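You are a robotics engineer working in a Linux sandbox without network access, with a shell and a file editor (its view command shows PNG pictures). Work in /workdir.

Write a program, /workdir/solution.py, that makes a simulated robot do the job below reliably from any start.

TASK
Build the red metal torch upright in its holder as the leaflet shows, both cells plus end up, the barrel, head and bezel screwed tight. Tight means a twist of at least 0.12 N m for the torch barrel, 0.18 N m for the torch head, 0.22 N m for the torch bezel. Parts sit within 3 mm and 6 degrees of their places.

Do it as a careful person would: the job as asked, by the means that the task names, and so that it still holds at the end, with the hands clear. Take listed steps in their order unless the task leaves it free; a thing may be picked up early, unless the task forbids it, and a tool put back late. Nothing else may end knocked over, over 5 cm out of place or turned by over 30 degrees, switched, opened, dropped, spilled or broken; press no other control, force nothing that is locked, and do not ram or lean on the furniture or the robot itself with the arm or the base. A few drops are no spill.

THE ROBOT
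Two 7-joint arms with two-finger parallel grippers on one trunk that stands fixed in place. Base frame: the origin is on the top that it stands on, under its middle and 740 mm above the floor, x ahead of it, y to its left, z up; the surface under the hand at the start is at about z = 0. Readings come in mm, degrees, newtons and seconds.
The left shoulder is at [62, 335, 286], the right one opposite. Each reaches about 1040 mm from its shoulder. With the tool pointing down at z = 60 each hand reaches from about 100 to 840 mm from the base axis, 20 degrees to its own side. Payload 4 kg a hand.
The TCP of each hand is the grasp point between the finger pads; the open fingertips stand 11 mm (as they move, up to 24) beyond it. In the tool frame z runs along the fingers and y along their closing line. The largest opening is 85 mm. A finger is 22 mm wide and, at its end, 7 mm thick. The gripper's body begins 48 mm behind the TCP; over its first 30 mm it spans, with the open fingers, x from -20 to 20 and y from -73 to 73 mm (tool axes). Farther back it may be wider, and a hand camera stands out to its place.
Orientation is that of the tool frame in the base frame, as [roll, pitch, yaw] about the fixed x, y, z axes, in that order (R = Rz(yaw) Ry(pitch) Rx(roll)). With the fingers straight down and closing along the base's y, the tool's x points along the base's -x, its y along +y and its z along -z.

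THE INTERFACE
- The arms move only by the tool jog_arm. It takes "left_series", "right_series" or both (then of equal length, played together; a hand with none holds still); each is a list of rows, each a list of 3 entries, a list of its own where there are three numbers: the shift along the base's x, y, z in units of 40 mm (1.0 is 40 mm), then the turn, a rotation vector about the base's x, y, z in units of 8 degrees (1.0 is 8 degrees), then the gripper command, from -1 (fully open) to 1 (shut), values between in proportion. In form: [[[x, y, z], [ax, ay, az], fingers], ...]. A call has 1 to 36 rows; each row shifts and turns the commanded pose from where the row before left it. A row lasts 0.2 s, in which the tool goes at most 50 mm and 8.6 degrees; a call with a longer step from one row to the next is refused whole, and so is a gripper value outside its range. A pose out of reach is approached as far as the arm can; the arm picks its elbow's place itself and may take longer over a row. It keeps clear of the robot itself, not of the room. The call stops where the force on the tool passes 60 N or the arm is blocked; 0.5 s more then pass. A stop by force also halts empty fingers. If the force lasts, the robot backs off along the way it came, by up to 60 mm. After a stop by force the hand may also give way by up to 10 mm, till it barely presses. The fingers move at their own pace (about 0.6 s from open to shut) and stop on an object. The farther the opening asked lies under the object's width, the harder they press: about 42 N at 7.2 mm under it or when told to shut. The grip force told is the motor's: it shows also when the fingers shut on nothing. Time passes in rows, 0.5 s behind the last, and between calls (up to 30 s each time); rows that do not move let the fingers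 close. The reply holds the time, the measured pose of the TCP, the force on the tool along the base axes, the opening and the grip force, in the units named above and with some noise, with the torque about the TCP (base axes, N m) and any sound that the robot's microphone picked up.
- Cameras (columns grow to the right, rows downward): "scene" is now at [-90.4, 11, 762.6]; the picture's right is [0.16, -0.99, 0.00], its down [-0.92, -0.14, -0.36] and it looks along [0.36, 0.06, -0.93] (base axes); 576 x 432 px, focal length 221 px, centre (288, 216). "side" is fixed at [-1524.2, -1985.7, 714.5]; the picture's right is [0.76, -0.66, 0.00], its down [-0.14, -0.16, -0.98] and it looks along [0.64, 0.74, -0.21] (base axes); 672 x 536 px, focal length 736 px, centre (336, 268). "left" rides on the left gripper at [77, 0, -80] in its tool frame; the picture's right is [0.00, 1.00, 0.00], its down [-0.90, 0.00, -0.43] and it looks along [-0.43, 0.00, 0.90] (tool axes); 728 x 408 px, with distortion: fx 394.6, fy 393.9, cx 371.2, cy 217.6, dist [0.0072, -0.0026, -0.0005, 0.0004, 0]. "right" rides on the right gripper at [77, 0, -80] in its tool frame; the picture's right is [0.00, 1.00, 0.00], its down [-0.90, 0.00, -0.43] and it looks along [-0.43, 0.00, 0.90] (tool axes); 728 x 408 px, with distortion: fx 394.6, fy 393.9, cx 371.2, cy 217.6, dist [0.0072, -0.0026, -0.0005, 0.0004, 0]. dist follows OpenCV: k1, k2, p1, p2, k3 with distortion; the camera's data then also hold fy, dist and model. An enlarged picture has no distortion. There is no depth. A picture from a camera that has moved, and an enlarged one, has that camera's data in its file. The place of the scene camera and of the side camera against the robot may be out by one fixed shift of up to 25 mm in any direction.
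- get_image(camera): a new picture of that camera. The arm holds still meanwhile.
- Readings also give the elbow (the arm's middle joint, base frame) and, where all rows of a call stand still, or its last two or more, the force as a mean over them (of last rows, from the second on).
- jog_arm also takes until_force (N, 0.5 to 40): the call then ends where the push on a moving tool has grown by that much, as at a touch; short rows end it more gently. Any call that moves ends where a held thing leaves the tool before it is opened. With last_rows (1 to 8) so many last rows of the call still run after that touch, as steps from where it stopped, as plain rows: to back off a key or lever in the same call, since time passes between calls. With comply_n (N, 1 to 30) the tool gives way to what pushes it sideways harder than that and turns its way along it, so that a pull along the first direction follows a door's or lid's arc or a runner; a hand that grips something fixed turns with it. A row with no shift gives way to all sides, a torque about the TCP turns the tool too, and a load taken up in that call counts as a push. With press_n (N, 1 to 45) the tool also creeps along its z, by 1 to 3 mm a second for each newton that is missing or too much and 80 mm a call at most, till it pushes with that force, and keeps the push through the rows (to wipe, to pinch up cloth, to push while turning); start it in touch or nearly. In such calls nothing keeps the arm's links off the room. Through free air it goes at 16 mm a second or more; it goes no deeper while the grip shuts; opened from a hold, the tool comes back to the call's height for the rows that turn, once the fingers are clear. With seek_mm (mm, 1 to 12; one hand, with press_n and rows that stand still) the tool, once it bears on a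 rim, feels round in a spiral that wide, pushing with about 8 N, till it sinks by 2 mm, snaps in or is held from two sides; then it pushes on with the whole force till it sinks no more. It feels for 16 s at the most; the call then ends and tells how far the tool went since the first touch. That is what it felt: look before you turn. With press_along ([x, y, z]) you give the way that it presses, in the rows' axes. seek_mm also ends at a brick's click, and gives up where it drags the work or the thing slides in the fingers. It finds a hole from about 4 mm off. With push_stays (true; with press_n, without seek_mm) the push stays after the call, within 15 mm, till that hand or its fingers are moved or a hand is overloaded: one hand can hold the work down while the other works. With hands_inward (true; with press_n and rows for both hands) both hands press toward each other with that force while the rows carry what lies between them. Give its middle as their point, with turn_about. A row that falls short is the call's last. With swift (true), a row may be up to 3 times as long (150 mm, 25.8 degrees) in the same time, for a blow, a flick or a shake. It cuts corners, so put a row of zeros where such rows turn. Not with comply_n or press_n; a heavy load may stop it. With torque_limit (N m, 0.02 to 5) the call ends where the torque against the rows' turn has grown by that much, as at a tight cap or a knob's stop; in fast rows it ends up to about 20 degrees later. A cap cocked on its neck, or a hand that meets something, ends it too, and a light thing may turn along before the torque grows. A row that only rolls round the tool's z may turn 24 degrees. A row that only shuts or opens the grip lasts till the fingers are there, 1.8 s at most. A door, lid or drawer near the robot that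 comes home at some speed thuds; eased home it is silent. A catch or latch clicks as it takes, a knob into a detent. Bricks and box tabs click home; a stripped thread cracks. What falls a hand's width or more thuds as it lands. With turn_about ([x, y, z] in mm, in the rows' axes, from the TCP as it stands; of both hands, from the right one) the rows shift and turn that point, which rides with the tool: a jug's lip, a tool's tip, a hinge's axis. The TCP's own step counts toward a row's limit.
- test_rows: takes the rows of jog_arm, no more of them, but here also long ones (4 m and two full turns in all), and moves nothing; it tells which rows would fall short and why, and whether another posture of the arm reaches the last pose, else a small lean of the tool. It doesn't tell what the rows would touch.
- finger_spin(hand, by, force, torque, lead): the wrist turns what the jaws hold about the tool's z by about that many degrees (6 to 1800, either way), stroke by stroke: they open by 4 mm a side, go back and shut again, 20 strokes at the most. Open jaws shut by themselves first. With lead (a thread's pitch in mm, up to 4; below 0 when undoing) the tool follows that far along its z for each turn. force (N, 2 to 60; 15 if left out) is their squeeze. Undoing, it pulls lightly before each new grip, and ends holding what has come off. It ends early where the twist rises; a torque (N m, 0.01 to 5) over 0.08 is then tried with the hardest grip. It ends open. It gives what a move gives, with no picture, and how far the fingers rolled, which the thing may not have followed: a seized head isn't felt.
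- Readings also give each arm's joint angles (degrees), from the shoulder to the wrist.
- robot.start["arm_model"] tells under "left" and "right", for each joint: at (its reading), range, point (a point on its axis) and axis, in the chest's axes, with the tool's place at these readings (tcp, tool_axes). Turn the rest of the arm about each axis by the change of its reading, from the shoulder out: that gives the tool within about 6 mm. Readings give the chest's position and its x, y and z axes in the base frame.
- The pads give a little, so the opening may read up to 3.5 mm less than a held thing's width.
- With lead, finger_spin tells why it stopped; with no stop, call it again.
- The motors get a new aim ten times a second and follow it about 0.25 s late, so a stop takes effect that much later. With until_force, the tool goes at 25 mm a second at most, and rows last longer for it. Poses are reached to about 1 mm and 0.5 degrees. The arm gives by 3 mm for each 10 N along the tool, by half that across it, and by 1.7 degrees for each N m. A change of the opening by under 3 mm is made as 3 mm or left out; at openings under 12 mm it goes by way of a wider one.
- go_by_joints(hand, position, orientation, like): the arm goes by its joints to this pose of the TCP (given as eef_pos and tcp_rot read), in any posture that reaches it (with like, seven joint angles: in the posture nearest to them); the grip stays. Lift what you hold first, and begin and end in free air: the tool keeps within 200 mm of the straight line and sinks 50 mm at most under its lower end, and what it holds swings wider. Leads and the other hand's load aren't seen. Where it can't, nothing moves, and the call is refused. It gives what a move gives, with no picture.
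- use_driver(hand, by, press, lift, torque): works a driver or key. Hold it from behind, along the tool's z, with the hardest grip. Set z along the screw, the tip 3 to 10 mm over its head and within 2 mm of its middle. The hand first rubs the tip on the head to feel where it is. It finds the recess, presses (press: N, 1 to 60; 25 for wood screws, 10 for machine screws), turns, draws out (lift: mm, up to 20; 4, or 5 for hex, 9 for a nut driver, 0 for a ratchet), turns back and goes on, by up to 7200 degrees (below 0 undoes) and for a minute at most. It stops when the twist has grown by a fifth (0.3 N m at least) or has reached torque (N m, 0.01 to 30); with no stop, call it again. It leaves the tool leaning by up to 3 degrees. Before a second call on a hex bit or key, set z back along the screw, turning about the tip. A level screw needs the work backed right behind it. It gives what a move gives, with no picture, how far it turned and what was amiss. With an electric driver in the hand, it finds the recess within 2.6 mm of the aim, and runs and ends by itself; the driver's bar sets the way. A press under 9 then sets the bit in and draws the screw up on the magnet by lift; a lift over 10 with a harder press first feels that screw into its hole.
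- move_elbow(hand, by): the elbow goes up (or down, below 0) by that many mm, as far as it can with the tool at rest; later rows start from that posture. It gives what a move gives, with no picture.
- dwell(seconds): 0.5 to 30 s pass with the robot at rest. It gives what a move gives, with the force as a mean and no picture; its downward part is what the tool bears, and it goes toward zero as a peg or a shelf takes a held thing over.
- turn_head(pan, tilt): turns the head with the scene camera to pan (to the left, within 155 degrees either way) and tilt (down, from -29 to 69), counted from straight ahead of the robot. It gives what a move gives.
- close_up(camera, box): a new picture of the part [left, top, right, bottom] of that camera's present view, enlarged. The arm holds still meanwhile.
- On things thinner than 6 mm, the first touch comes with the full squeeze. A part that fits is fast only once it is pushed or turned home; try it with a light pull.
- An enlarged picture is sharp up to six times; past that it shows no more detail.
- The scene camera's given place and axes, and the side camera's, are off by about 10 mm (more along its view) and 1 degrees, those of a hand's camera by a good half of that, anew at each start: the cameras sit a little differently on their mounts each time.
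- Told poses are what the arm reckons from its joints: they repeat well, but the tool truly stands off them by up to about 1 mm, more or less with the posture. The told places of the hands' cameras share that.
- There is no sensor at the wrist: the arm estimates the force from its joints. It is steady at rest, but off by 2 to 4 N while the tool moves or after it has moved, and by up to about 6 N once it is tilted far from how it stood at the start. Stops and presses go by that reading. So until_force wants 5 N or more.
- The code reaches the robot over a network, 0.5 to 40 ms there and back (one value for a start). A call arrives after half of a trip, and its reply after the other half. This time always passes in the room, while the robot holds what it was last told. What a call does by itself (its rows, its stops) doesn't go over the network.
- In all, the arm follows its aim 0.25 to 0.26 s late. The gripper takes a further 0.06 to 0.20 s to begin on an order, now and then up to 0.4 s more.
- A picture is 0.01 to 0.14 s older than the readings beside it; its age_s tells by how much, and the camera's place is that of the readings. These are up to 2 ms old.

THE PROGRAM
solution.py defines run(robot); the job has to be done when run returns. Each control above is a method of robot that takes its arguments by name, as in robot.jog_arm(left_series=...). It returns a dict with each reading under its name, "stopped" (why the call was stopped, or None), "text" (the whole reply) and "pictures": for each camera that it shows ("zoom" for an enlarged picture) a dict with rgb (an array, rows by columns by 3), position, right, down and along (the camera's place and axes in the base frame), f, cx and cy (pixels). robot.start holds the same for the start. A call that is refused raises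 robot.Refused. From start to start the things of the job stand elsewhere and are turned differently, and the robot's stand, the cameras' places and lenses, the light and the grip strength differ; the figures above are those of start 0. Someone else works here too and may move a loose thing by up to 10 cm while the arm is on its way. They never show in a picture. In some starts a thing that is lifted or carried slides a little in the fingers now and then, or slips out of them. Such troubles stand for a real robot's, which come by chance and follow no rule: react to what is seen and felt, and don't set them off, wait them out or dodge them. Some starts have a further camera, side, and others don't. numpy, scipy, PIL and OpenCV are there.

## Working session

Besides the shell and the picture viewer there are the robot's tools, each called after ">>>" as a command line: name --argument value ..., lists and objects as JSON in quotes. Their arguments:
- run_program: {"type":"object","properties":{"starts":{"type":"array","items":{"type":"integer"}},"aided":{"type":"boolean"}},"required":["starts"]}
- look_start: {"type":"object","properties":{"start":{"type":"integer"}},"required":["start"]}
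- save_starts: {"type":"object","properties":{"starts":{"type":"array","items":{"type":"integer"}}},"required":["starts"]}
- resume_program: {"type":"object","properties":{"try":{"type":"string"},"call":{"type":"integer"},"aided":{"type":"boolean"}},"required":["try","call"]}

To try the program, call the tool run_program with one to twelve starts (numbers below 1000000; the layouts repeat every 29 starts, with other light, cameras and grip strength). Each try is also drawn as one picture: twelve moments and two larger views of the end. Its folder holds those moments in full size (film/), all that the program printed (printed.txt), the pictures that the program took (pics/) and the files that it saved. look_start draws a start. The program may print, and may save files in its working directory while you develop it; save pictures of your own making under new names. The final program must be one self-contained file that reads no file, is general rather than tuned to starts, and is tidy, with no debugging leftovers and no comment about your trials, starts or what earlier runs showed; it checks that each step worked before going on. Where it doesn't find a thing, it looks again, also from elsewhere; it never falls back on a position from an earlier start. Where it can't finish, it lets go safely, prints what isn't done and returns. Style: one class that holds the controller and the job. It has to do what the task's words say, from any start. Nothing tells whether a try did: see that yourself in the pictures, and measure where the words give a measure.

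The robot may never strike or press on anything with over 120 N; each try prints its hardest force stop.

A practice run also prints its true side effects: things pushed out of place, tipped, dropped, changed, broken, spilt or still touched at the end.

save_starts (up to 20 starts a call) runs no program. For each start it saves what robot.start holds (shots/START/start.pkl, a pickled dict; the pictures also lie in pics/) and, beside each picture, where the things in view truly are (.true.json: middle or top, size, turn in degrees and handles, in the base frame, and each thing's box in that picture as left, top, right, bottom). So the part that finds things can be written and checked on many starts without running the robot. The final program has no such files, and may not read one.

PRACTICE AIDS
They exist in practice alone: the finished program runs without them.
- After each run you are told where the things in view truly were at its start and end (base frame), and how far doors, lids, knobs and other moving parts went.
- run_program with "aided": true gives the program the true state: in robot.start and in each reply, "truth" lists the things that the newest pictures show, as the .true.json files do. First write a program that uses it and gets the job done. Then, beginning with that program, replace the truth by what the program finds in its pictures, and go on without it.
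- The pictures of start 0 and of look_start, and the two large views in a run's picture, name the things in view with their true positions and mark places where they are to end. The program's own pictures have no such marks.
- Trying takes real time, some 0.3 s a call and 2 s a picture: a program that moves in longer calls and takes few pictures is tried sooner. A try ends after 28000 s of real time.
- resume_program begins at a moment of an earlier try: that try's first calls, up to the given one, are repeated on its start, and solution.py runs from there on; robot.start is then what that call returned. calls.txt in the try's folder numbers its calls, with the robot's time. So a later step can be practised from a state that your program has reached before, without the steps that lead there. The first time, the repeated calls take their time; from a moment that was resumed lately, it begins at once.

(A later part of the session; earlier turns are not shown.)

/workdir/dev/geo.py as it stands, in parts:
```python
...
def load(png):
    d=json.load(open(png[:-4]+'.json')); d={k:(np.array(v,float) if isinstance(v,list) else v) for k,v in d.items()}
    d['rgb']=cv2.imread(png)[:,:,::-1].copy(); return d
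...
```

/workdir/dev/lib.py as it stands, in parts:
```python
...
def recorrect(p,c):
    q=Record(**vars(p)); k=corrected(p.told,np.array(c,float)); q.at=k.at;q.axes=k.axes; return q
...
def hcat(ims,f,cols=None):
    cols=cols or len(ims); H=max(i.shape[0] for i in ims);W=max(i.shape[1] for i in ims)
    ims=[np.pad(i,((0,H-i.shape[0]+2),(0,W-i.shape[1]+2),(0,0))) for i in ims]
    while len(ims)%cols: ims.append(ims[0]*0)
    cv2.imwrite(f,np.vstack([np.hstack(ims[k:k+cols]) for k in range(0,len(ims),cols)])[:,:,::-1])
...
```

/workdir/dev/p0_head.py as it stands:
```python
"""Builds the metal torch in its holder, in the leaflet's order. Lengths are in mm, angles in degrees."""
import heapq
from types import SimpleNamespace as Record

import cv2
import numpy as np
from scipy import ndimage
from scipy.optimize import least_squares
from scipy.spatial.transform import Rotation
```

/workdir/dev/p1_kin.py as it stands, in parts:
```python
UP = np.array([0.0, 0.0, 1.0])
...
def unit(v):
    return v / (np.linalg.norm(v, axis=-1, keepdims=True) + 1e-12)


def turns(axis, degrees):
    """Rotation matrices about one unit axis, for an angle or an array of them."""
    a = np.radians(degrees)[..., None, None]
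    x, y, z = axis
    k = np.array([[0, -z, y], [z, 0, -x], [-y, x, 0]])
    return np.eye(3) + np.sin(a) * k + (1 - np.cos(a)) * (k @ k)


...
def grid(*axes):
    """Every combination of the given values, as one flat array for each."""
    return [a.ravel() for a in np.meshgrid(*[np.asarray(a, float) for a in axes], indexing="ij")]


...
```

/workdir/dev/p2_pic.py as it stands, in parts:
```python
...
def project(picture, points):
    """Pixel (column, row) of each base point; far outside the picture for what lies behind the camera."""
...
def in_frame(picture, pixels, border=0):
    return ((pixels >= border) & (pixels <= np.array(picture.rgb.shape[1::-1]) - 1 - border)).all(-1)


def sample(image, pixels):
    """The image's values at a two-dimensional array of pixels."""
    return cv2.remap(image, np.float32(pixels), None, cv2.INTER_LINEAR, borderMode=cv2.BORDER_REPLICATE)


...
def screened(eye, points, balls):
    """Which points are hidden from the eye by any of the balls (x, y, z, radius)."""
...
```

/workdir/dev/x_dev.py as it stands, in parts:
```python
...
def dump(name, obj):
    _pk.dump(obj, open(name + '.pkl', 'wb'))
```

View /tmp/a.png

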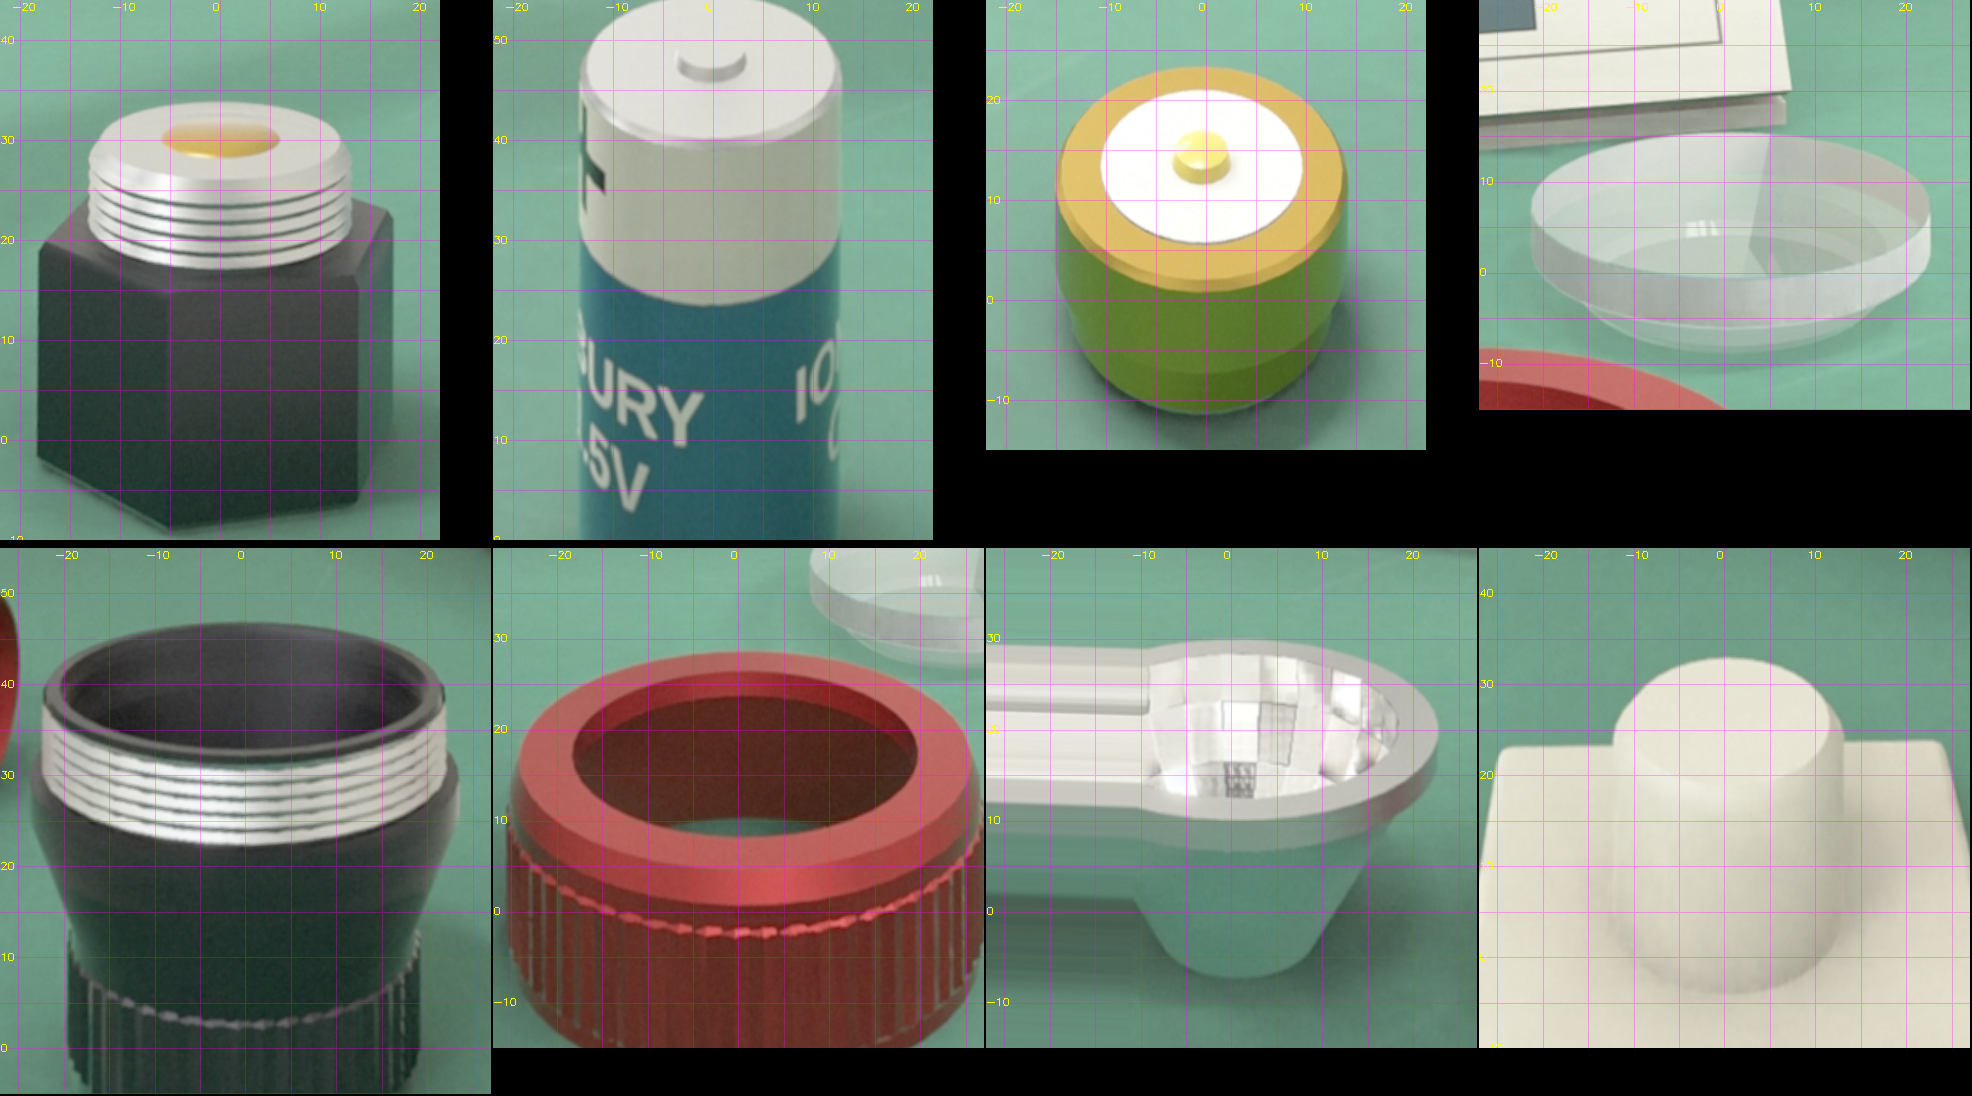

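```bash
cd /workdir; cat > dev/p3_vis.py <<'E'


# ---------------------------------------------------------------- the parts and how they look

def outline(sides, profile, stretch=1.0):
    """One piece of a part: a round or many-sided section along a profile 'radius,height,material ...'.

    The profile runs outward along the foot, up the outside and inward over the top. A capital
    material marks a corner of the profile that shows as a reliable edge."""
    rows = [row.split(",") for row in profile.split()]
    return Record(sides=sides, stretch=stretch, corners=np.array([row[:2] for row in rows], float),
                  materials=[row[2] for row in rows])


PIECES = {
    "holder": [outline(4, "36,0,b 36,8,B 20,8,b", 1.5),
               outline(6, "26,8,c 26,20,C 18,20,c 16.4,18,c 16.4,8,k 0,8,k")],
    "peg": [outline(4, "28,0,c 28,6,C 12,6,c"), outline(0, "12.8,6,c 12.8,24,c 11.3,28,c 0,28,c")],
    "cap": [outline(6, "0,0,k 16,0,K 16,22,K 12,22,k"),
            outline(0, "13.2,22,x 13.2,29.6,w 12,31,W 6,31,G 0,31,g")],
    "barrel": [outline(0, "13.7,0,r 16,0,R 16,24,r 16.5,24,r 16.5,80,r 16,80,r 16,106,R 15.3,106,w 15.3,114,r "
                          "14.8,116,R 13.7,116,r 13.7,0,r")],
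    "cell": [outline(0, "0,0,w 13.1,0,B 13.1,32,W 13.1,47.7,w 12.4,48.5,W 3.3,48.5,w 3.3,50,w 0,50,w")],
    "led": [outline(0, "0,0,g 12.4,0,o 13.2,4,o 14.5,4,o 14.5,11.4,G 13.9,12,g 10,12.3,W 2.8,12.3,g 2.3,14,g 0,14,g")],
    "head": [outline(0, "15.7,0,k 19,0,K 19.3,13,k 19,13,k 23.5,29,k 23.5,32,k 22.2,32.5,X 22.2,40,K 21.5,42,K "
                        "20,42,k 18,28,k 10,20,k 15.7,18,k 15.7,0,k")],
    "reflector": [outline(0, "5,0,x 10,0,x 17.5,18,x 17.5,20,x 22,20,x 22,23,W 17.5,23,W 5,2,x 5,0,x")],
    "lens": [outline(0, "0,0,l 15.5,0,l 17,5,l 22,5,L 22,10,L 0,10,l")],
    "bezel": [outline(0, "22.5,0,d 25.5,0,D 25.8,13,d 25.5,16.5,r 24.3,20,R 19,20,R 19,17,d 22.5,17,d 22.5,0,d")],
}
HEIGHT = {name: max(piece.corners[:, 1].max() for piece in pieces) for name, pieces in PIECES.items()}
RADIUS = {"holder": 62, "peg": 38, "cap": 18.5, "barrel": 16.5, "cell": 13.1, "led": 14.5, "head": 23.5,
          "reflector": 22, "lens": 22, "bezel": 25.8}
MATERIALS = "mbckwgrdlox"


def section(piece, count):
    """Points round a piece of radius 1, and the level outward normals there."""
    a = (np.arange(count) + 0.5) * 2 * np.pi / count
    face = np.round(a * piece.sides / (2 * np.pi)) * 2 * np.pi / piece.sides if piece.sides else a
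    points = np.c_[np.cos(a), piece.stretch * np.sin(a), 0 * a] / np.cos(a - face)[:, None]
    return points, np.c_[np.cos(face), np.sin(face), 0 * a]


@functools.lru_cache(maxsize=None)
def surface(name, spacing):
    """Points all over a part, with their outward normals and materials."""
    points, normals, materials = [], [], []
    for piece in PIECES[name]:
        for a, b, material in zip(piece.corners, piece.corners[1:], piece.materials):
            rise = unit(b - a)
            steps = int(np.linalg.norm(b - a) * piece.stretch * (1.4 if piece.sides else 1) / spacing) + 2
            for r, z in np.linspace(a, b, steps):
                ring, out = section(piece, int((9 if piece.sides else 6.3) * piece.stretch * r / spacing) + 6)
                points.append(r * ring + z * UP)
                normals.append(rise[1] * out - rise[0] * UP)
                materials.append(np.full(len(ring), MATERIALS.index(material.lower())))
    return np.vstack(points), np.vstack(normals), np.concatenate(materials)


def facing(name, at, R, eye, spacing):
    """The part's surface points that face the eye, farthest first, and their materials."""
    points, normals, materials = surface(name, spacing)
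    sight = (eye - at) @ R - points
    front = np.flatnonzero((sight * normals).sum(1) > 0)
    front = front[np.argsort(-(sight[front] ** 2).sum(1))]
    return points[front] @ R.T + at, materials[front]


def edges(name, at, R, eye):
    """Points (in the part's frame) on the edges that the eye sees, with the edges' directions."""
    local = (eye - at) @ R
    points, directions = [], []
    for piece in PIECES[name]:
        ring, out = section(piece, 72)
        rises = unit(np.diff(piece.corners, axis=0))
        for k, ((r, z), material) in enumerate(zip(piece.corners, piece.materials)):
            if material.isupper():
                rim = r * ring + z * UP
                fronts = [((local - rim) * (rise[1] * out - rise[0] * UP)).sum(1) > 0 for rise in rises[max(k - 1, 0):k + 1]]
                seen = np.any(fronts, 0)
                points.append(rim[seen])
                directions.append(np.cross(UP, out[seen]))
            if k < len(rises) and not piece.sides and rises[k, 1] > 0.5 and piece.corners[k + 1, 1] > z + 3:
                end = piece.corners[k + 1]
                lean = (r + (local[2] - z) * rises[k, 0] / rises[k, 1]) / np.hypot(*local[:2])
                for turn in (-np.arccos(lean), np.arccos(lean)) if abs(lean) < 1 else ():
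                    side = turns(UP, np.degrees(turn)) @ unit(local * [1, 1, 0])
                    line = np.linspace(piece.corners[k], end, int((end[1] - z) / 1.5) + 2)[1:-1]
                    points.append(line[:, :1] * side + line[:, 1:] * UP)
                    directions.append(np.tile(rises[k, 0] * side + rises[k, 1] * UP, (len(line), 1)))
    points, directions = np.vstack(points), np.vstack(directions)
    skin = facing(name, np.zeros(3), np.eye(3), local, 0.7)[0]
    tree = cKDTree(unit(skin - local) * np.linalg.norm(local))
    near = tree.query(unit(points - local) * np.linalg.norm(local), 12, distance_upper_bound=0.45)[1]
    depth = np.r_[np.linalg.norm(skin - local, axis=1), np.inf][near]
    gap = np.linalg.norm(points - local, axis=1)[:, None] - depth
    seen = (gap > 3).sum(1) <= np.isfinite(depth).sum(1) / 2
    return points[seen], directions[seen]


def fit_edges(picture, thing, sigma, search=3.0, frame=np.eye(3), screens=None):
    """Refines a thing's pose on its edges in the picture.

    sigma holds how far it may be shifted along and turned about the frame's axes. The result is a
    copy of the thing, whose 'fit' is the share of its edges that were found."""
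    pivot = thing.at + thing.R[:, 2] * HEIGHT[thing.name]
    points, directions = edges(thing.name, thing.at, thing.R, picture.at)
    points, directions = points @ thing.R.T + thing.at, directions @ thing.R.T
    usable = in_frame(picture, project(picture, points), 3)
    usable &= ~screened(picture.at, points, picture.screens if screens is None else screens)
    if usable.sum() < 30:
        return Record(**{**vars(thing), "fit": 0.0, "shown": 0.0})
    points, directions, sigma = points[usable], directions[usable], np.array(sigma, float)
    scale = picture.focal[0] / np.linalg.norm(pivot - picture.at)
    image = cv2.GaussianBlur(np.sqrt(np.float32(picture.rgb) + 4), (0, 0), max(0.6, 0.1 * scale))

    def placed(x, p):
        return (p - pivot) @ Rotation.from_rotvec(frame @ x[3:], degrees=True).as_matrix().T + pivot + frame @ x[:3]

    def contrast(x, reach):
        """Edge strength across each edge point, out to reach either way."""
        pixels = project(picture, placed(x, points))
        normal = unit(project(picture, placed(x, points + 0.1 * directions)) - pixels) @ [[0, 1], [-1, 0]]
        step = max(0.3, 0.06 * scale)
        offsets = np.arange(-int(reach / step) - 2, int(reach / step) + 3) * step
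        colours = sample(image, pixels[:, None] + offsets[:, None] * normal[:, None])
        strength = np.linalg.norm(colours[:, 4:] - colours[:, :-4], axis=2)
        return pixels, normal, offsets[2:-2], strength / (strength + 0.8)

    x = np.zeros(6)
    if search:
        pixels, normal, offsets, strength = contrast(x, 1.6 * search * scale + 2)
        shifts = np.c_[tuple(grid(*[np.linspace(-search, search, int(8 * search) + 1) * scale] * 2))]
        index = np.round((normal @ shifts.T - offsets[0]) / (offsets[1] - offsets[0])).astype(int)
        wide = ndimage.maximum_filter1d(strength, 5, axis=1)
        best = shifts[np.take_along_axis(wide, np.clip(index, 0, len(offsets) - 1), 1).sum(0).argmax()]
        goal = pixels + best
        x = least_squares(lambda y: np.r_[(project(picture, placed(y, points)) - goal).ravel() / scale, y / sigma], x).x
    for window in (1.5, 1.0, 0.7, 0.5, 0.4):
        reach = max(window * scale, 1.6)
        pixels, normal, offsets, strength = contrast(x, reach)
        peak = (strength[:, 1:-1] >= strength[:, :-2]) & (strength[:, 1:-1] >= strength[:, 2:])
        merit = peak * strength[:, 1:-1] * (1 - 0.5 * (offsets[1:-1] / reach) ** 2)
        found, offset = merit.max(1) > 0.2, offsets[1:-1][merit.argmax(1)]
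        goal, soft = pixels + offset[:, None] * normal, max(0.12, 0.3 / scale)

        def misses(y):
            return ((project(picture, placed(y, points)) - goal) * normal).sum(1) / scale

        def residuals(y):
            miss = misses(y)
            return np.r_[found * miss / (1 + (miss / soft) ** 2) ** 0.25 / (4 * soft), y / sigma]

        x = least_squares(residuals, x, max_nfev=12).x
    turn = Rotation.from_rotvec(frame @ x[3:], degrees=True).as_matrix()
    return Record(**{**vars(thing), "at": placed(x, thing.at), "R": turn @ thing.R, "shown": usable.mean(),
                     "fit": float(np.mean(found & (np.abs(misses(x)) < 2.5 * soft)))})
E
sed -i 's/^import heapq/import functools\nimport heapq/; s/^from scipy.spatial.transform import Rotation/from scipy.spatial import cKDTree\nfrom scipy.spatial.transform import Rotation/' dev/p0_head.py
cat >> dev/lib.py <<'E'
SHORT={'barrel peg':'peg','led holder':'led','round cell':'cell','round lens':'lens','tail cap':'cap','torch barrel':'barrel','torch bezel':'bezel','torch head':'head','wide reflector':'reflector','holder':'holder'}
def from_truth(t,name=None):
    n=SHORT[name or t['name']]; c=np.array(t['centre'],float); R=turns(UP,t.get('yaw',0)+(30 if n=='cap' else 0))
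    if t.get('tilt',0)>45: return Record(name=n,at=c-58*(R@turns([1,0,0],t['tilt']))[:,2],R=R@turns([1,0,0],t['tilt']))
    return Record(name=n,at=c*[1,1,0]+(UP*8 if n=='barrel' else 0),R=R)
def overlay(p,things,crop=True,size=400):
    im=(255*(p.rgb/255.)**.7).astype(np.uint8); U=[]
    for t in things:
        P,_=edges(t.name,t.at,t.R,p.at); uv=project(p,P@t.R.T+t.at); U.append(uv)
    if crop:
        uv=np.vstack(U); c=(uv.max(0)+uv.min(0))/2; s=size/((uv.max(0)-uv.min(0)).max()*1.25)
        im=cv2.warpAffine(im,np.c_[s*np.eye(2),size/2-s*c],(size,size),flags=cv2.INTER_CUBIC); U=[s*(u-c)+size/2 for u in U]
    for uv in U:
        for u,v in uv: cv2.circle(im,(int(u*16),int(v*16)),14,(255,0,255),-1,cv2.LINE_AA,4)
    if things and hasattr(things[0],'fit'): cv2.putText(im,'%s %.2f'%(things[0].name,things[0].fit),(3,14),0,.5,(255,255,0))
    return im
E
cat > /tmp/fit.py <<'E'
exec(open('dev/lib.py').read())
pics=[p for p in pickle.load(open('runs/008_start9/pics.pkl','rb')) if p.name!='wide reflector']
c=np.array([2.4,4.4,-2.4,0.4,-0.7,0]); ims=[]; obs=[]
for p in pics:
    p=recorrect(p,c); t=from_truth(p.t,p.name); t0=time.time()
    if t.name=='holder': t.at=np.array([177,-27.,0])
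    sg=[5,5,3,.01,.01,5 if t.name in('cap','holder','peg','barrel') else .01]
    f=fit_edges(p,t,sg,8 if t.name=='holder' else 3); f=fit_edges(p,f,sg,0)
    print(t.name,f.at-t.at,'fit %.2f'%f.fit,'yaw %.1f'%np.degrees(np.arctan2(f.R[1,0],f.R[0,0])),'%.2fs'%(time.time()-t0))
    if t.name!='led' or len(ims)<8: ims.append(overlay(p,[f],size=310))
    obs.append((p,f))
pickle.dump(obs,open('/tmp/obs.pkl','wb'))
hcat(ims,'/tmp/a.png',6)
E
python3 /tmp/fit.py
```

```text
cap [ 0.22  0.78 -0.86] fit 0.97 yaw -92.6 0.08s
cap [ 0.24  0.11 -1.01] fit 0.99 yaw -92.4 0.06s
cap [-3.9   4.42 -2.74] fit 0.84 yaw -94.5 0.07s
cell [ 0.28  0.63 -0.62] fit 0.90 yaw -81.0 0.07s
cell [-0.62  0.13 -1.1 ] fit 0.85 yaw -81.0 0.07s
cell [-1.69 -0.01 -1.58] fit 0.85 yaw -81.0 0.06s
led [-0.5  -0.6  -2.09] fit 0.67 yaw 50.0 0.06s
led [-0.29 -0.64  1.6 ] fit 0.97 yaw 50.0 0.07s
led [-0.25 -0.58  1.84] fit 0.99 yaw 50.0 0.05s
led [-1.35 -0.92 -1.45] fit 0.74 yaw 50.0 0.05s
led [-1.06  0.42  2.23] fit 0.99 yaw 50.0 0.06s
led [ 0.64 -0.3   1.43] fit 0.99 yaw 50.0 0.05s
led [-0.82 -0.35  1.9 ] fit 0.89 yaw 50.0 0.07s
led [-1.83 -0.24  2.03] fit 0.95 yaw 50.0 0.06s
led [-0.27  0.74  2.04] fit 0.99 yaw 50.0 0.04s
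lens [ 0.33 -1.57 -0.08] fit 0.96 yaw -134.0 0.05s
lens [ 2.57 -1.48 -2.86] fit 0.91 yaw -134.0 0.06s
head [ 0.79 -1.34  0.49] fit 0.93 yaw 150.0 0.08s
head [ 1.08 -1.6  -1.3 ] fit 0.85 yaw 150.0 0.08s
head [ 0.11  0.83 -1.86] fit 0.73 yaw 150.0 0.07s
bezel [-0.66 -1.16  1.15] fit 0.77 yaw -83.0 0.08s
bezel [-1.1  -1.29  1.51] fit 0.81 yaw -83.0 0.07s
bezel [ 0.86 -0.84 -2.36] fit 0.73 yaw -83.0 0.07s
barrel [-3.65  2.67  0.3 ] fit 0.04 yaw -34.5 0.10s
barrel [ 0.32 -0.24 -1.04] fit 0.06 yaw -35.9 0.10s
barrel [2.87 4.33 0.11] fit 0.14 yaw -37.7 0.09s
peg [ 0.29 -0.19  1.2 ] fit 0.94 yaw -90.3 0.05s
peg [ 0.14 -0.27  0.19] fit 0.86 yaw -90.5 0.07s
peg [ 0.35 -0.29 -0.57] fit 0.78 yaw -90.7 0.06s
holder [-1.4   6.67  1.81] fit 0.82 yaw -0.4 0.12s
holder [7.45 1.18 2.78] fit 0.30 yaw -0.5 0.10s
holder [-0.73  1.64  5.38] fit 0.52 yaw -0.8 0.11s
```

View /tmp/a.png

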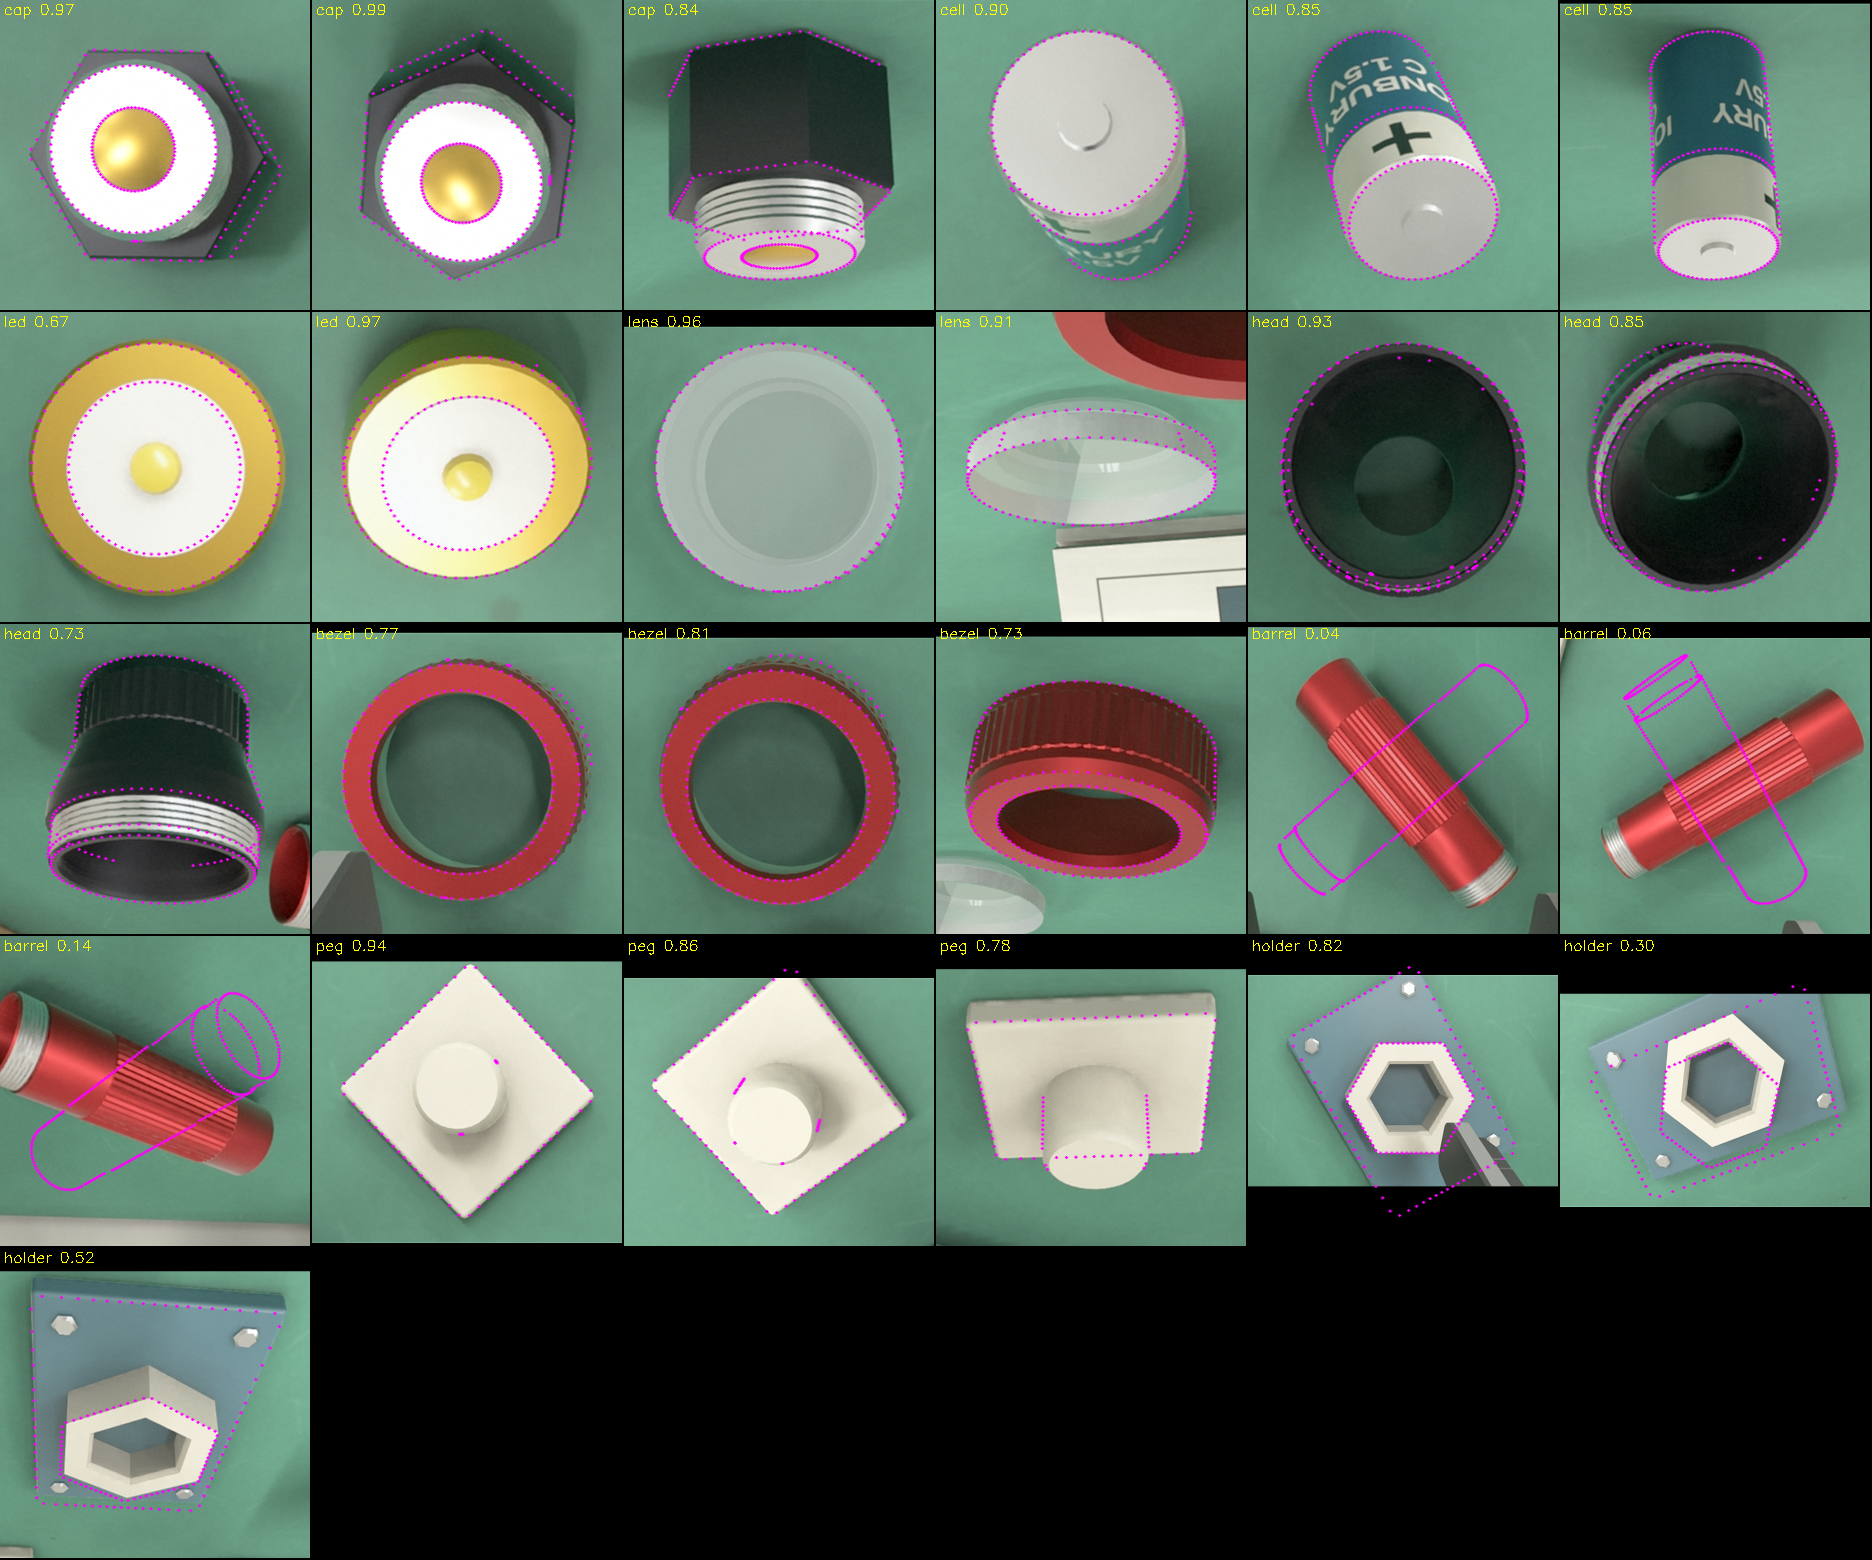

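```bash
cd /workdir; ls; ls dev; wc -l dev/*.py; nproc; free -g
```

```text
__pycache__
all_starts.txt
dev
pics
runs
shots
solution.py
start0
base.py
build.sh
e1.py
e2.py
geo.py
kin.py
lib.py
mont.py
p0_head.py
p1_kin.py
p2_pic.py
p3_vis.py
p4_ctl.py
x_dev.py
x_dims.py
x_survey.py
   38 dev/base.py
   22 dev/e1.py
   28 dev/e2.py
   42 dev/geo.py
   72 dev/kin.py
   41 dev/lib.py
   11 dev/mont.py
   12 dev/p0_head.py
  161 dev/p1_kin.py
   64 dev/p2_pic.py
  158 dev/p3_vis.py
  362 dev/p4_ctl.py
   10 dev/x_dev.py
   29 dev/x_dims.py
    9 dev/x_survey.py
 1059 total
2
               total        used        free      shared  buff/cache   available
Mem:               3           0           3           0           0           3
Swap:              0           0           0
```

```bash
cd /workdir/dev; cat p0_head.py p1_kin.py p2_pic.py
```

```text
"""Builds the metal torch in its holder, in the leaflet's order. Lengths are in mm, angles in degrees."""
import functools
import heapq
from types import SimpleNamespace as Record

import cv2
import numpy as np
from scipy import ndimage
from scipy.optimize import least_squares
from scipy.spatial import cKDTree
from scipy.spatial.transform import Rotation

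UP = np.array([0.0, 0.0, 1.0])
HANDS = ("left", "right")


class Setback(Exception):
    """A step did not work; it may be tried again."""


# ---------------------------------------------------------------- geometry

def unit(v):
    return v / (np.linalg.norm(v, axis=-1, keepdims=True) + 1e-12)


def turns(axis, degrees):
    """Rotation matrices about one unit axis, for an angle or an array of them."""
    a = np.radians(degrees)[..., None, None]
    x, y, z = axis
    k = np.array([[0, -z, y], [z, 0, -x], [-y, x, 0]])
    return np.eye(3) + np.sin(a) * k + (1 - np.cos(a)) * (k @ k)


def tool_frame(yaw, tilt):
    """Fingers down and closing level, the camera's side toward yaw, the tips swung that way by tilt."""
    return turns(UP, yaw) @ np.diag([1.0, -1.0, -1.0]) @ turns([0, 1, 0], tilt)


def grid(*axes):
    """Every combination of the given values, as one flat array for each."""
    return [a.ravel() for a in np.meshgrid(*[np.asarray(a, float) for a in axes], indexing="ij")]


def cylinder(foot, top, radius):
    foot, top = np.array(foot, float), np.array(top, float)
    return np.r_[(foot + top) / 2, unit(top - foot), np.linalg.norm(top - foot) / 2, radius]


def cylinder_distance(points, cylinders):
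    """Signed distance from each point to the nearest of the cylinders."""
    best = np.full(points.shape[:-1], 1e4, np.float32)
    for c in np.float32(cylinders):
        d = points - c[:3]
        along = d @ c[3:6]
        across = np.sqrt(np.maximum(np.einsum("...i,...i", d, d) - along ** 2, 0)) - c[7]
        along = np.abs(along) - c[6]
        outside = np.hypot(np.maximum(along, 0), np.maximum(across, 0))
        best = np.minimum(best, outside + np.minimum(np.maximum(along, across), 0))
    return best


# ---------------------------------------------------------------- the arms

def arm_from(model, chest):
    """The arm's joints with all readings at zero, in the base frame."""
    R, t = np.eye(3), np.zeros(3)
    points, axes = [], []
    for point, axis, at in zip(model["point"], model["axis"], model["at"]):
        point, axis = np.array(point), unit(np.array(axis))
        points.append(R @ point + t + chest)
        axes.append(np.round(R @ axis))
        back = turns(axis, -at)
        t, R = R @ (point - back @ point) + t, R @ back
    points, tcp = np.array(points), R @ np.array(model["tcp"]) + t + chest
    low, high = np.array(model["range"], float).T
    return Record(points=points, axes=np.array(axes), tcp=tcp, low=low, high=high,
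                  tool=np.round(R @ np.array(model["tool_axes"]).T), shoulder=np.r_[points[0, :2], points[1, 2]],
                  upper=points[3, 2] - points[1, 2], fore=points[5, 2] - points[3, 2], hand=tcp[2] - points[5, 2])


def forward(arm, q):
    """TCP, tool axes, joint points and joint axes for each row of joint angles."""
    q = np.atleast_2d(q)
    R, t = np.tile(np.eye(3), (len(q), 1, 1)), np.zeros((len(q), 3))
    points, axes = [], []
    for k in range(7):
        points.append(R @ arm.points[k] + t)
        axes.append(R @ arm.axes[k])
        R = R @ turns(arm.axes[k], q[:, k])
        t = points[-1] - R @ arm.points[k]
    return R @ arm.tcp + t, R @ arm.tool, np.stack(points, 1), np.stack(axes, 1)


def follow(arm, q, p, R, steps=3):
    """The least joint motion from q to the poses, as a jog makes it; NaN where they are out of reach."""
    lost = np.isnan(q[:, 0])
    q = np.nan_to_num(q)
    for step in range(steps + 1):
        at, frame, points, axes = forward(arm, q)
        off = np.hstack([(p - at) / 300, Rotation.from_matrix(R @ frame.transpose(0, 2, 1)).as_rotvec()])
        if step < steps:
            J = np.concatenate([np.cross(axes, at[:, None] - points) / 300, axes], 2)
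            gain = np.linalg.solve(J.transpose(0, 2, 1) @ J + 1e-5 * np.eye(6), off[..., None])
            q = q + np.clip(np.degrees((J @ gain)[..., 0]), -25, 25)
    q[lost | (np.linalg.norm(off, axis=1) > 0.002) | (joint_room(arm, q) < 0)] = np.nan
    return q


def joint_room(arm, q):
    """Degrees left to the nearest joint limit, beyond a reserve."""
    return (np.minimum(q - arm.low, arm.high - q) - [8, 8, 8, 3, 8, 3, 6]).min(-1)


def ball_joint(R, small):
    """Angles about z, y and z that make R, with the one at index small within a quarter turn."""
    a = np.degrees(np.stack([np.arctan2(R[:, 1, 2], R[:, 0, 2]), np.arccos(np.clip(R[:, 2, 2], -1, 1)),
                             np.arctan2(R[:, 2, 1], -R[:, 2, 0])], 1))
    return np.where(np.abs(a[:, [small]]) > 90, a * [1, -1, 1] + [180, 0, 180], a)


def inverse(arm, p, R, swivel):
    """Joint angles for the poses with the elbow up, swung sideways by swivel; NaN where out of reach."""
    d = p - arm.hand * R[:, :, 2] - arm.shoulder
    n, d = np.clip(np.linalg.norm(d, axis=1), 200, arm.upper + arm.fore - 1), unit(d)
    up = unit(UP - d * d[:, 2:])
    side, s = np.cross(up, d), np.radians(swivel)[:, None]
    up, side = np.cos(s) * up + np.sin(s) * side, np.cos(s) * side - np.sin(s) * up
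    lift = np.arccos((arm.upper ** 2 + n ** 2 - arm.fore ** 2) / (2 * arm.upper * n))[:, None]
    bend = 180 - np.degrees(np.arccos((arm.upper ** 2 + arm.fore ** 2 - n ** 2) / (2 * arm.upper * arm.fore)))
    z = np.cos(lift) * d + np.sin(lift) * up
    upper = np.stack([np.cross(side, z), side, z], 2)
    wrist = (upper @ turns([0, 1, 0], bend)).transpose(0, 2, 1) @ R @ arm.tool.T
    q = np.hstack([ball_joint(upper, 2), bend[:, None], ball_joint(wrist, 0)])
    return follow(arm, (q * arm.axes.sum(1) + 180) % 360 - 180, p, R, 4)


def tip_length(width):
    """How far the fingertips stand beyond the TCP at this opening."""
    return np.sqrt(57.15 ** 2 - (width / 2 - 5) ** 2) - 32.2


def finger_balls(width):
    """Balls (x, y, z, radius) in the tool frame that fill the two finger pads."""
    tip, y = tip_length(width), width / 2
    return np.array([(x, side * (y + r), tip - back, r) for side in (-1, 1)
                     for back, r, xs in ((3.7, 3.7, (-7.5, 0, 7.5)), (11, 4, (-7.5, 0, 7.5)),
                                         (20, 6, (-6, 6)), (31, 7, (-6, 6))) for x in xs])


def body_balls(width):
    """Balls that fill the gripper's linkage and body, its camera and the wrist."""
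    tip, y = tip_length(width), width / 2
    balls = [(79, 0, -93, 25), (-41, 0, -88, 23), (-41, 0, -110, 23), (0, 0, -105, 42), (0, 0, -140, 42),
             (0, 0, -175, 42), (0, 0, -215, 43), (0, 0, -260, 52)]
    for side in (-1, 1):
        balls += [(55, side * 20, -148, 31), (0, side * 18, -69, 23), (0, side * 52, -68, 22),
                  (0, side * (y + 54) / 2, (tip - 112) / 2, 22)]
        balls += [(x, side * (y + 19), tip - 45, 14) for x in (-6, 6)]
    return np.array(balls, float)


def link_balls(points):
    """Centres (for each posture) and radii of balls that fill the upper arm and the forearm."""
    shoulder, elbow, wrist = points[:, [1]], points[:, [3]], points[:, [5]]
    upper, fore = np.linspace(0, 1, 8)[:, None], np.linspace(0, 1, 7)[1:, None]
    centres = np.concatenate([shoulder + upper * (elbow - shoulder), elbow + fore * (wrist - elbow)], 1)
    return centres, np.array([64, 58, 50, 50, 50, 50, 58, 64, 56, 48, 44, 44, 46, 56.0])


MAST = [cylinder((0, 0, 0), (0, 0, 85), 54), cylinder((-10, 0, 100), (-165, 0, 740), 18),
        cylinder((-165, 0, 700), (-165, 0, 950), 110)]
MAST += [cylinder((x, 0, 82), (x, 0, 120), 39) for x in (-88, -45, 0, 42)]


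# ---------------------------------------------------------------- pictures

def picture_from(shot):
    axes = Rotation.from_matrix(np.array([shot["right"], shot["down"], shot["along"]], float).T).as_matrix()
    return Record(rgb=np.ascontiguousarray(shot["rgb"], np.uint8), at=np.array(shot["position"], float), axes=axes,
                  focal=np.array([shot["f"], shot.get("fy", shot["f"])], float),
                  centre=np.array([shot["cx"], shot["cy"]], float) - 0.5,
                  dist=np.array(shot.get("dist", np.zeros(5)), float))


def project(picture, points):
    """Pixel (column, row) of each base point; far outside the picture for what lies behind the camera."""
    d = (points - picture.at) @ picture.axes
    x, y = (np.clip(d[..., k] / np.maximum(d[..., 2], 1e-3), -3, 3) for k in (0, 1))
    if picture.dist.any():
        k1, k2, p1, p2, k3 = picture.dist
        r = np.minimum(x * x + y * y, 2)
        x, y = x * k + 2 * p1 * x * y + p2 * (r + 2 * x * x), y * k + p1 * (r + 2 * y * y) + 2 * p2 * x * y
    return np.stack([x, y], -1) * picture.focal + picture.centre


def in_frame(picture, pixels, border=0):
    return ((pixels >= border) & (pixels <= np.array(picture.rgb.shape[1::-1]) - 1 - border)).all(-1)


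def sample(image, pixels):
    """The image's values at a two-dimensional array of pixels."""
    return cv2.remap(image, np.float32(pixels), None, cv2.INTER_LINEAR, borderMode=cv2.BORDER_REPLICATE)


def tints(rgb):
    """Red against green, blue against green and brightness, as logarithms."""
    r, g, b = np.moveaxis(np.log(np.float32(rgb) + 12), -1, 0)
    return np.stack([r - g, b - g, g], -1)


def mat_tint(rgb):
    """The tints of the green mat in this picture, or None if it shows none."""
    t = tints(rgb[::4, ::4]).reshape(-1, 3)
    t = t[(t[:, 0] < -0.25) & (t[:, 1] < 0) & (t[:, 1] - t[:, 0] > 0.1) & (t[:, 2] > 4)]
    return np.median(t, 0) if len(t) > 200 else None


def is_mat(t):
    """Where tints, taken against the mat's, are those of the mat in light or shade."""
    shade = np.minimum(t[..., 2], 0)
    return (np.abs(t[..., 0] + 0.06 * shade) < 0.13) & (np.abs(t[..., 1]) < 0.1) & (t[..., 2] > -1.0)


def screened(eye, points, balls):
    """Which points are hidden from the eye by any of the balls (x, y, z, radius)."""
    rays = np.float32(points.reshape(-1, 3) - eye)
    length = np.linalg.norm(rays, axis=1)
    to_ball = np.float32(balls[:, :3] - eye)
    along = np.clip((rays / length[:, None]) @ to_ball.T, 0, length[:, None])
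    hidden = ((to_ball ** 2).sum(1) - along ** 2 < balls[:, 3] ** 2) & (along > 0) & (along < length[:, None])
    return hidden.any(1).reshape(points.shape[:-1])


def disc(radius):
    return cv2.getStructuringElement(cv2.MORPH_ELLIPSE, (2 * int(radius) + 1,) * 2)
```

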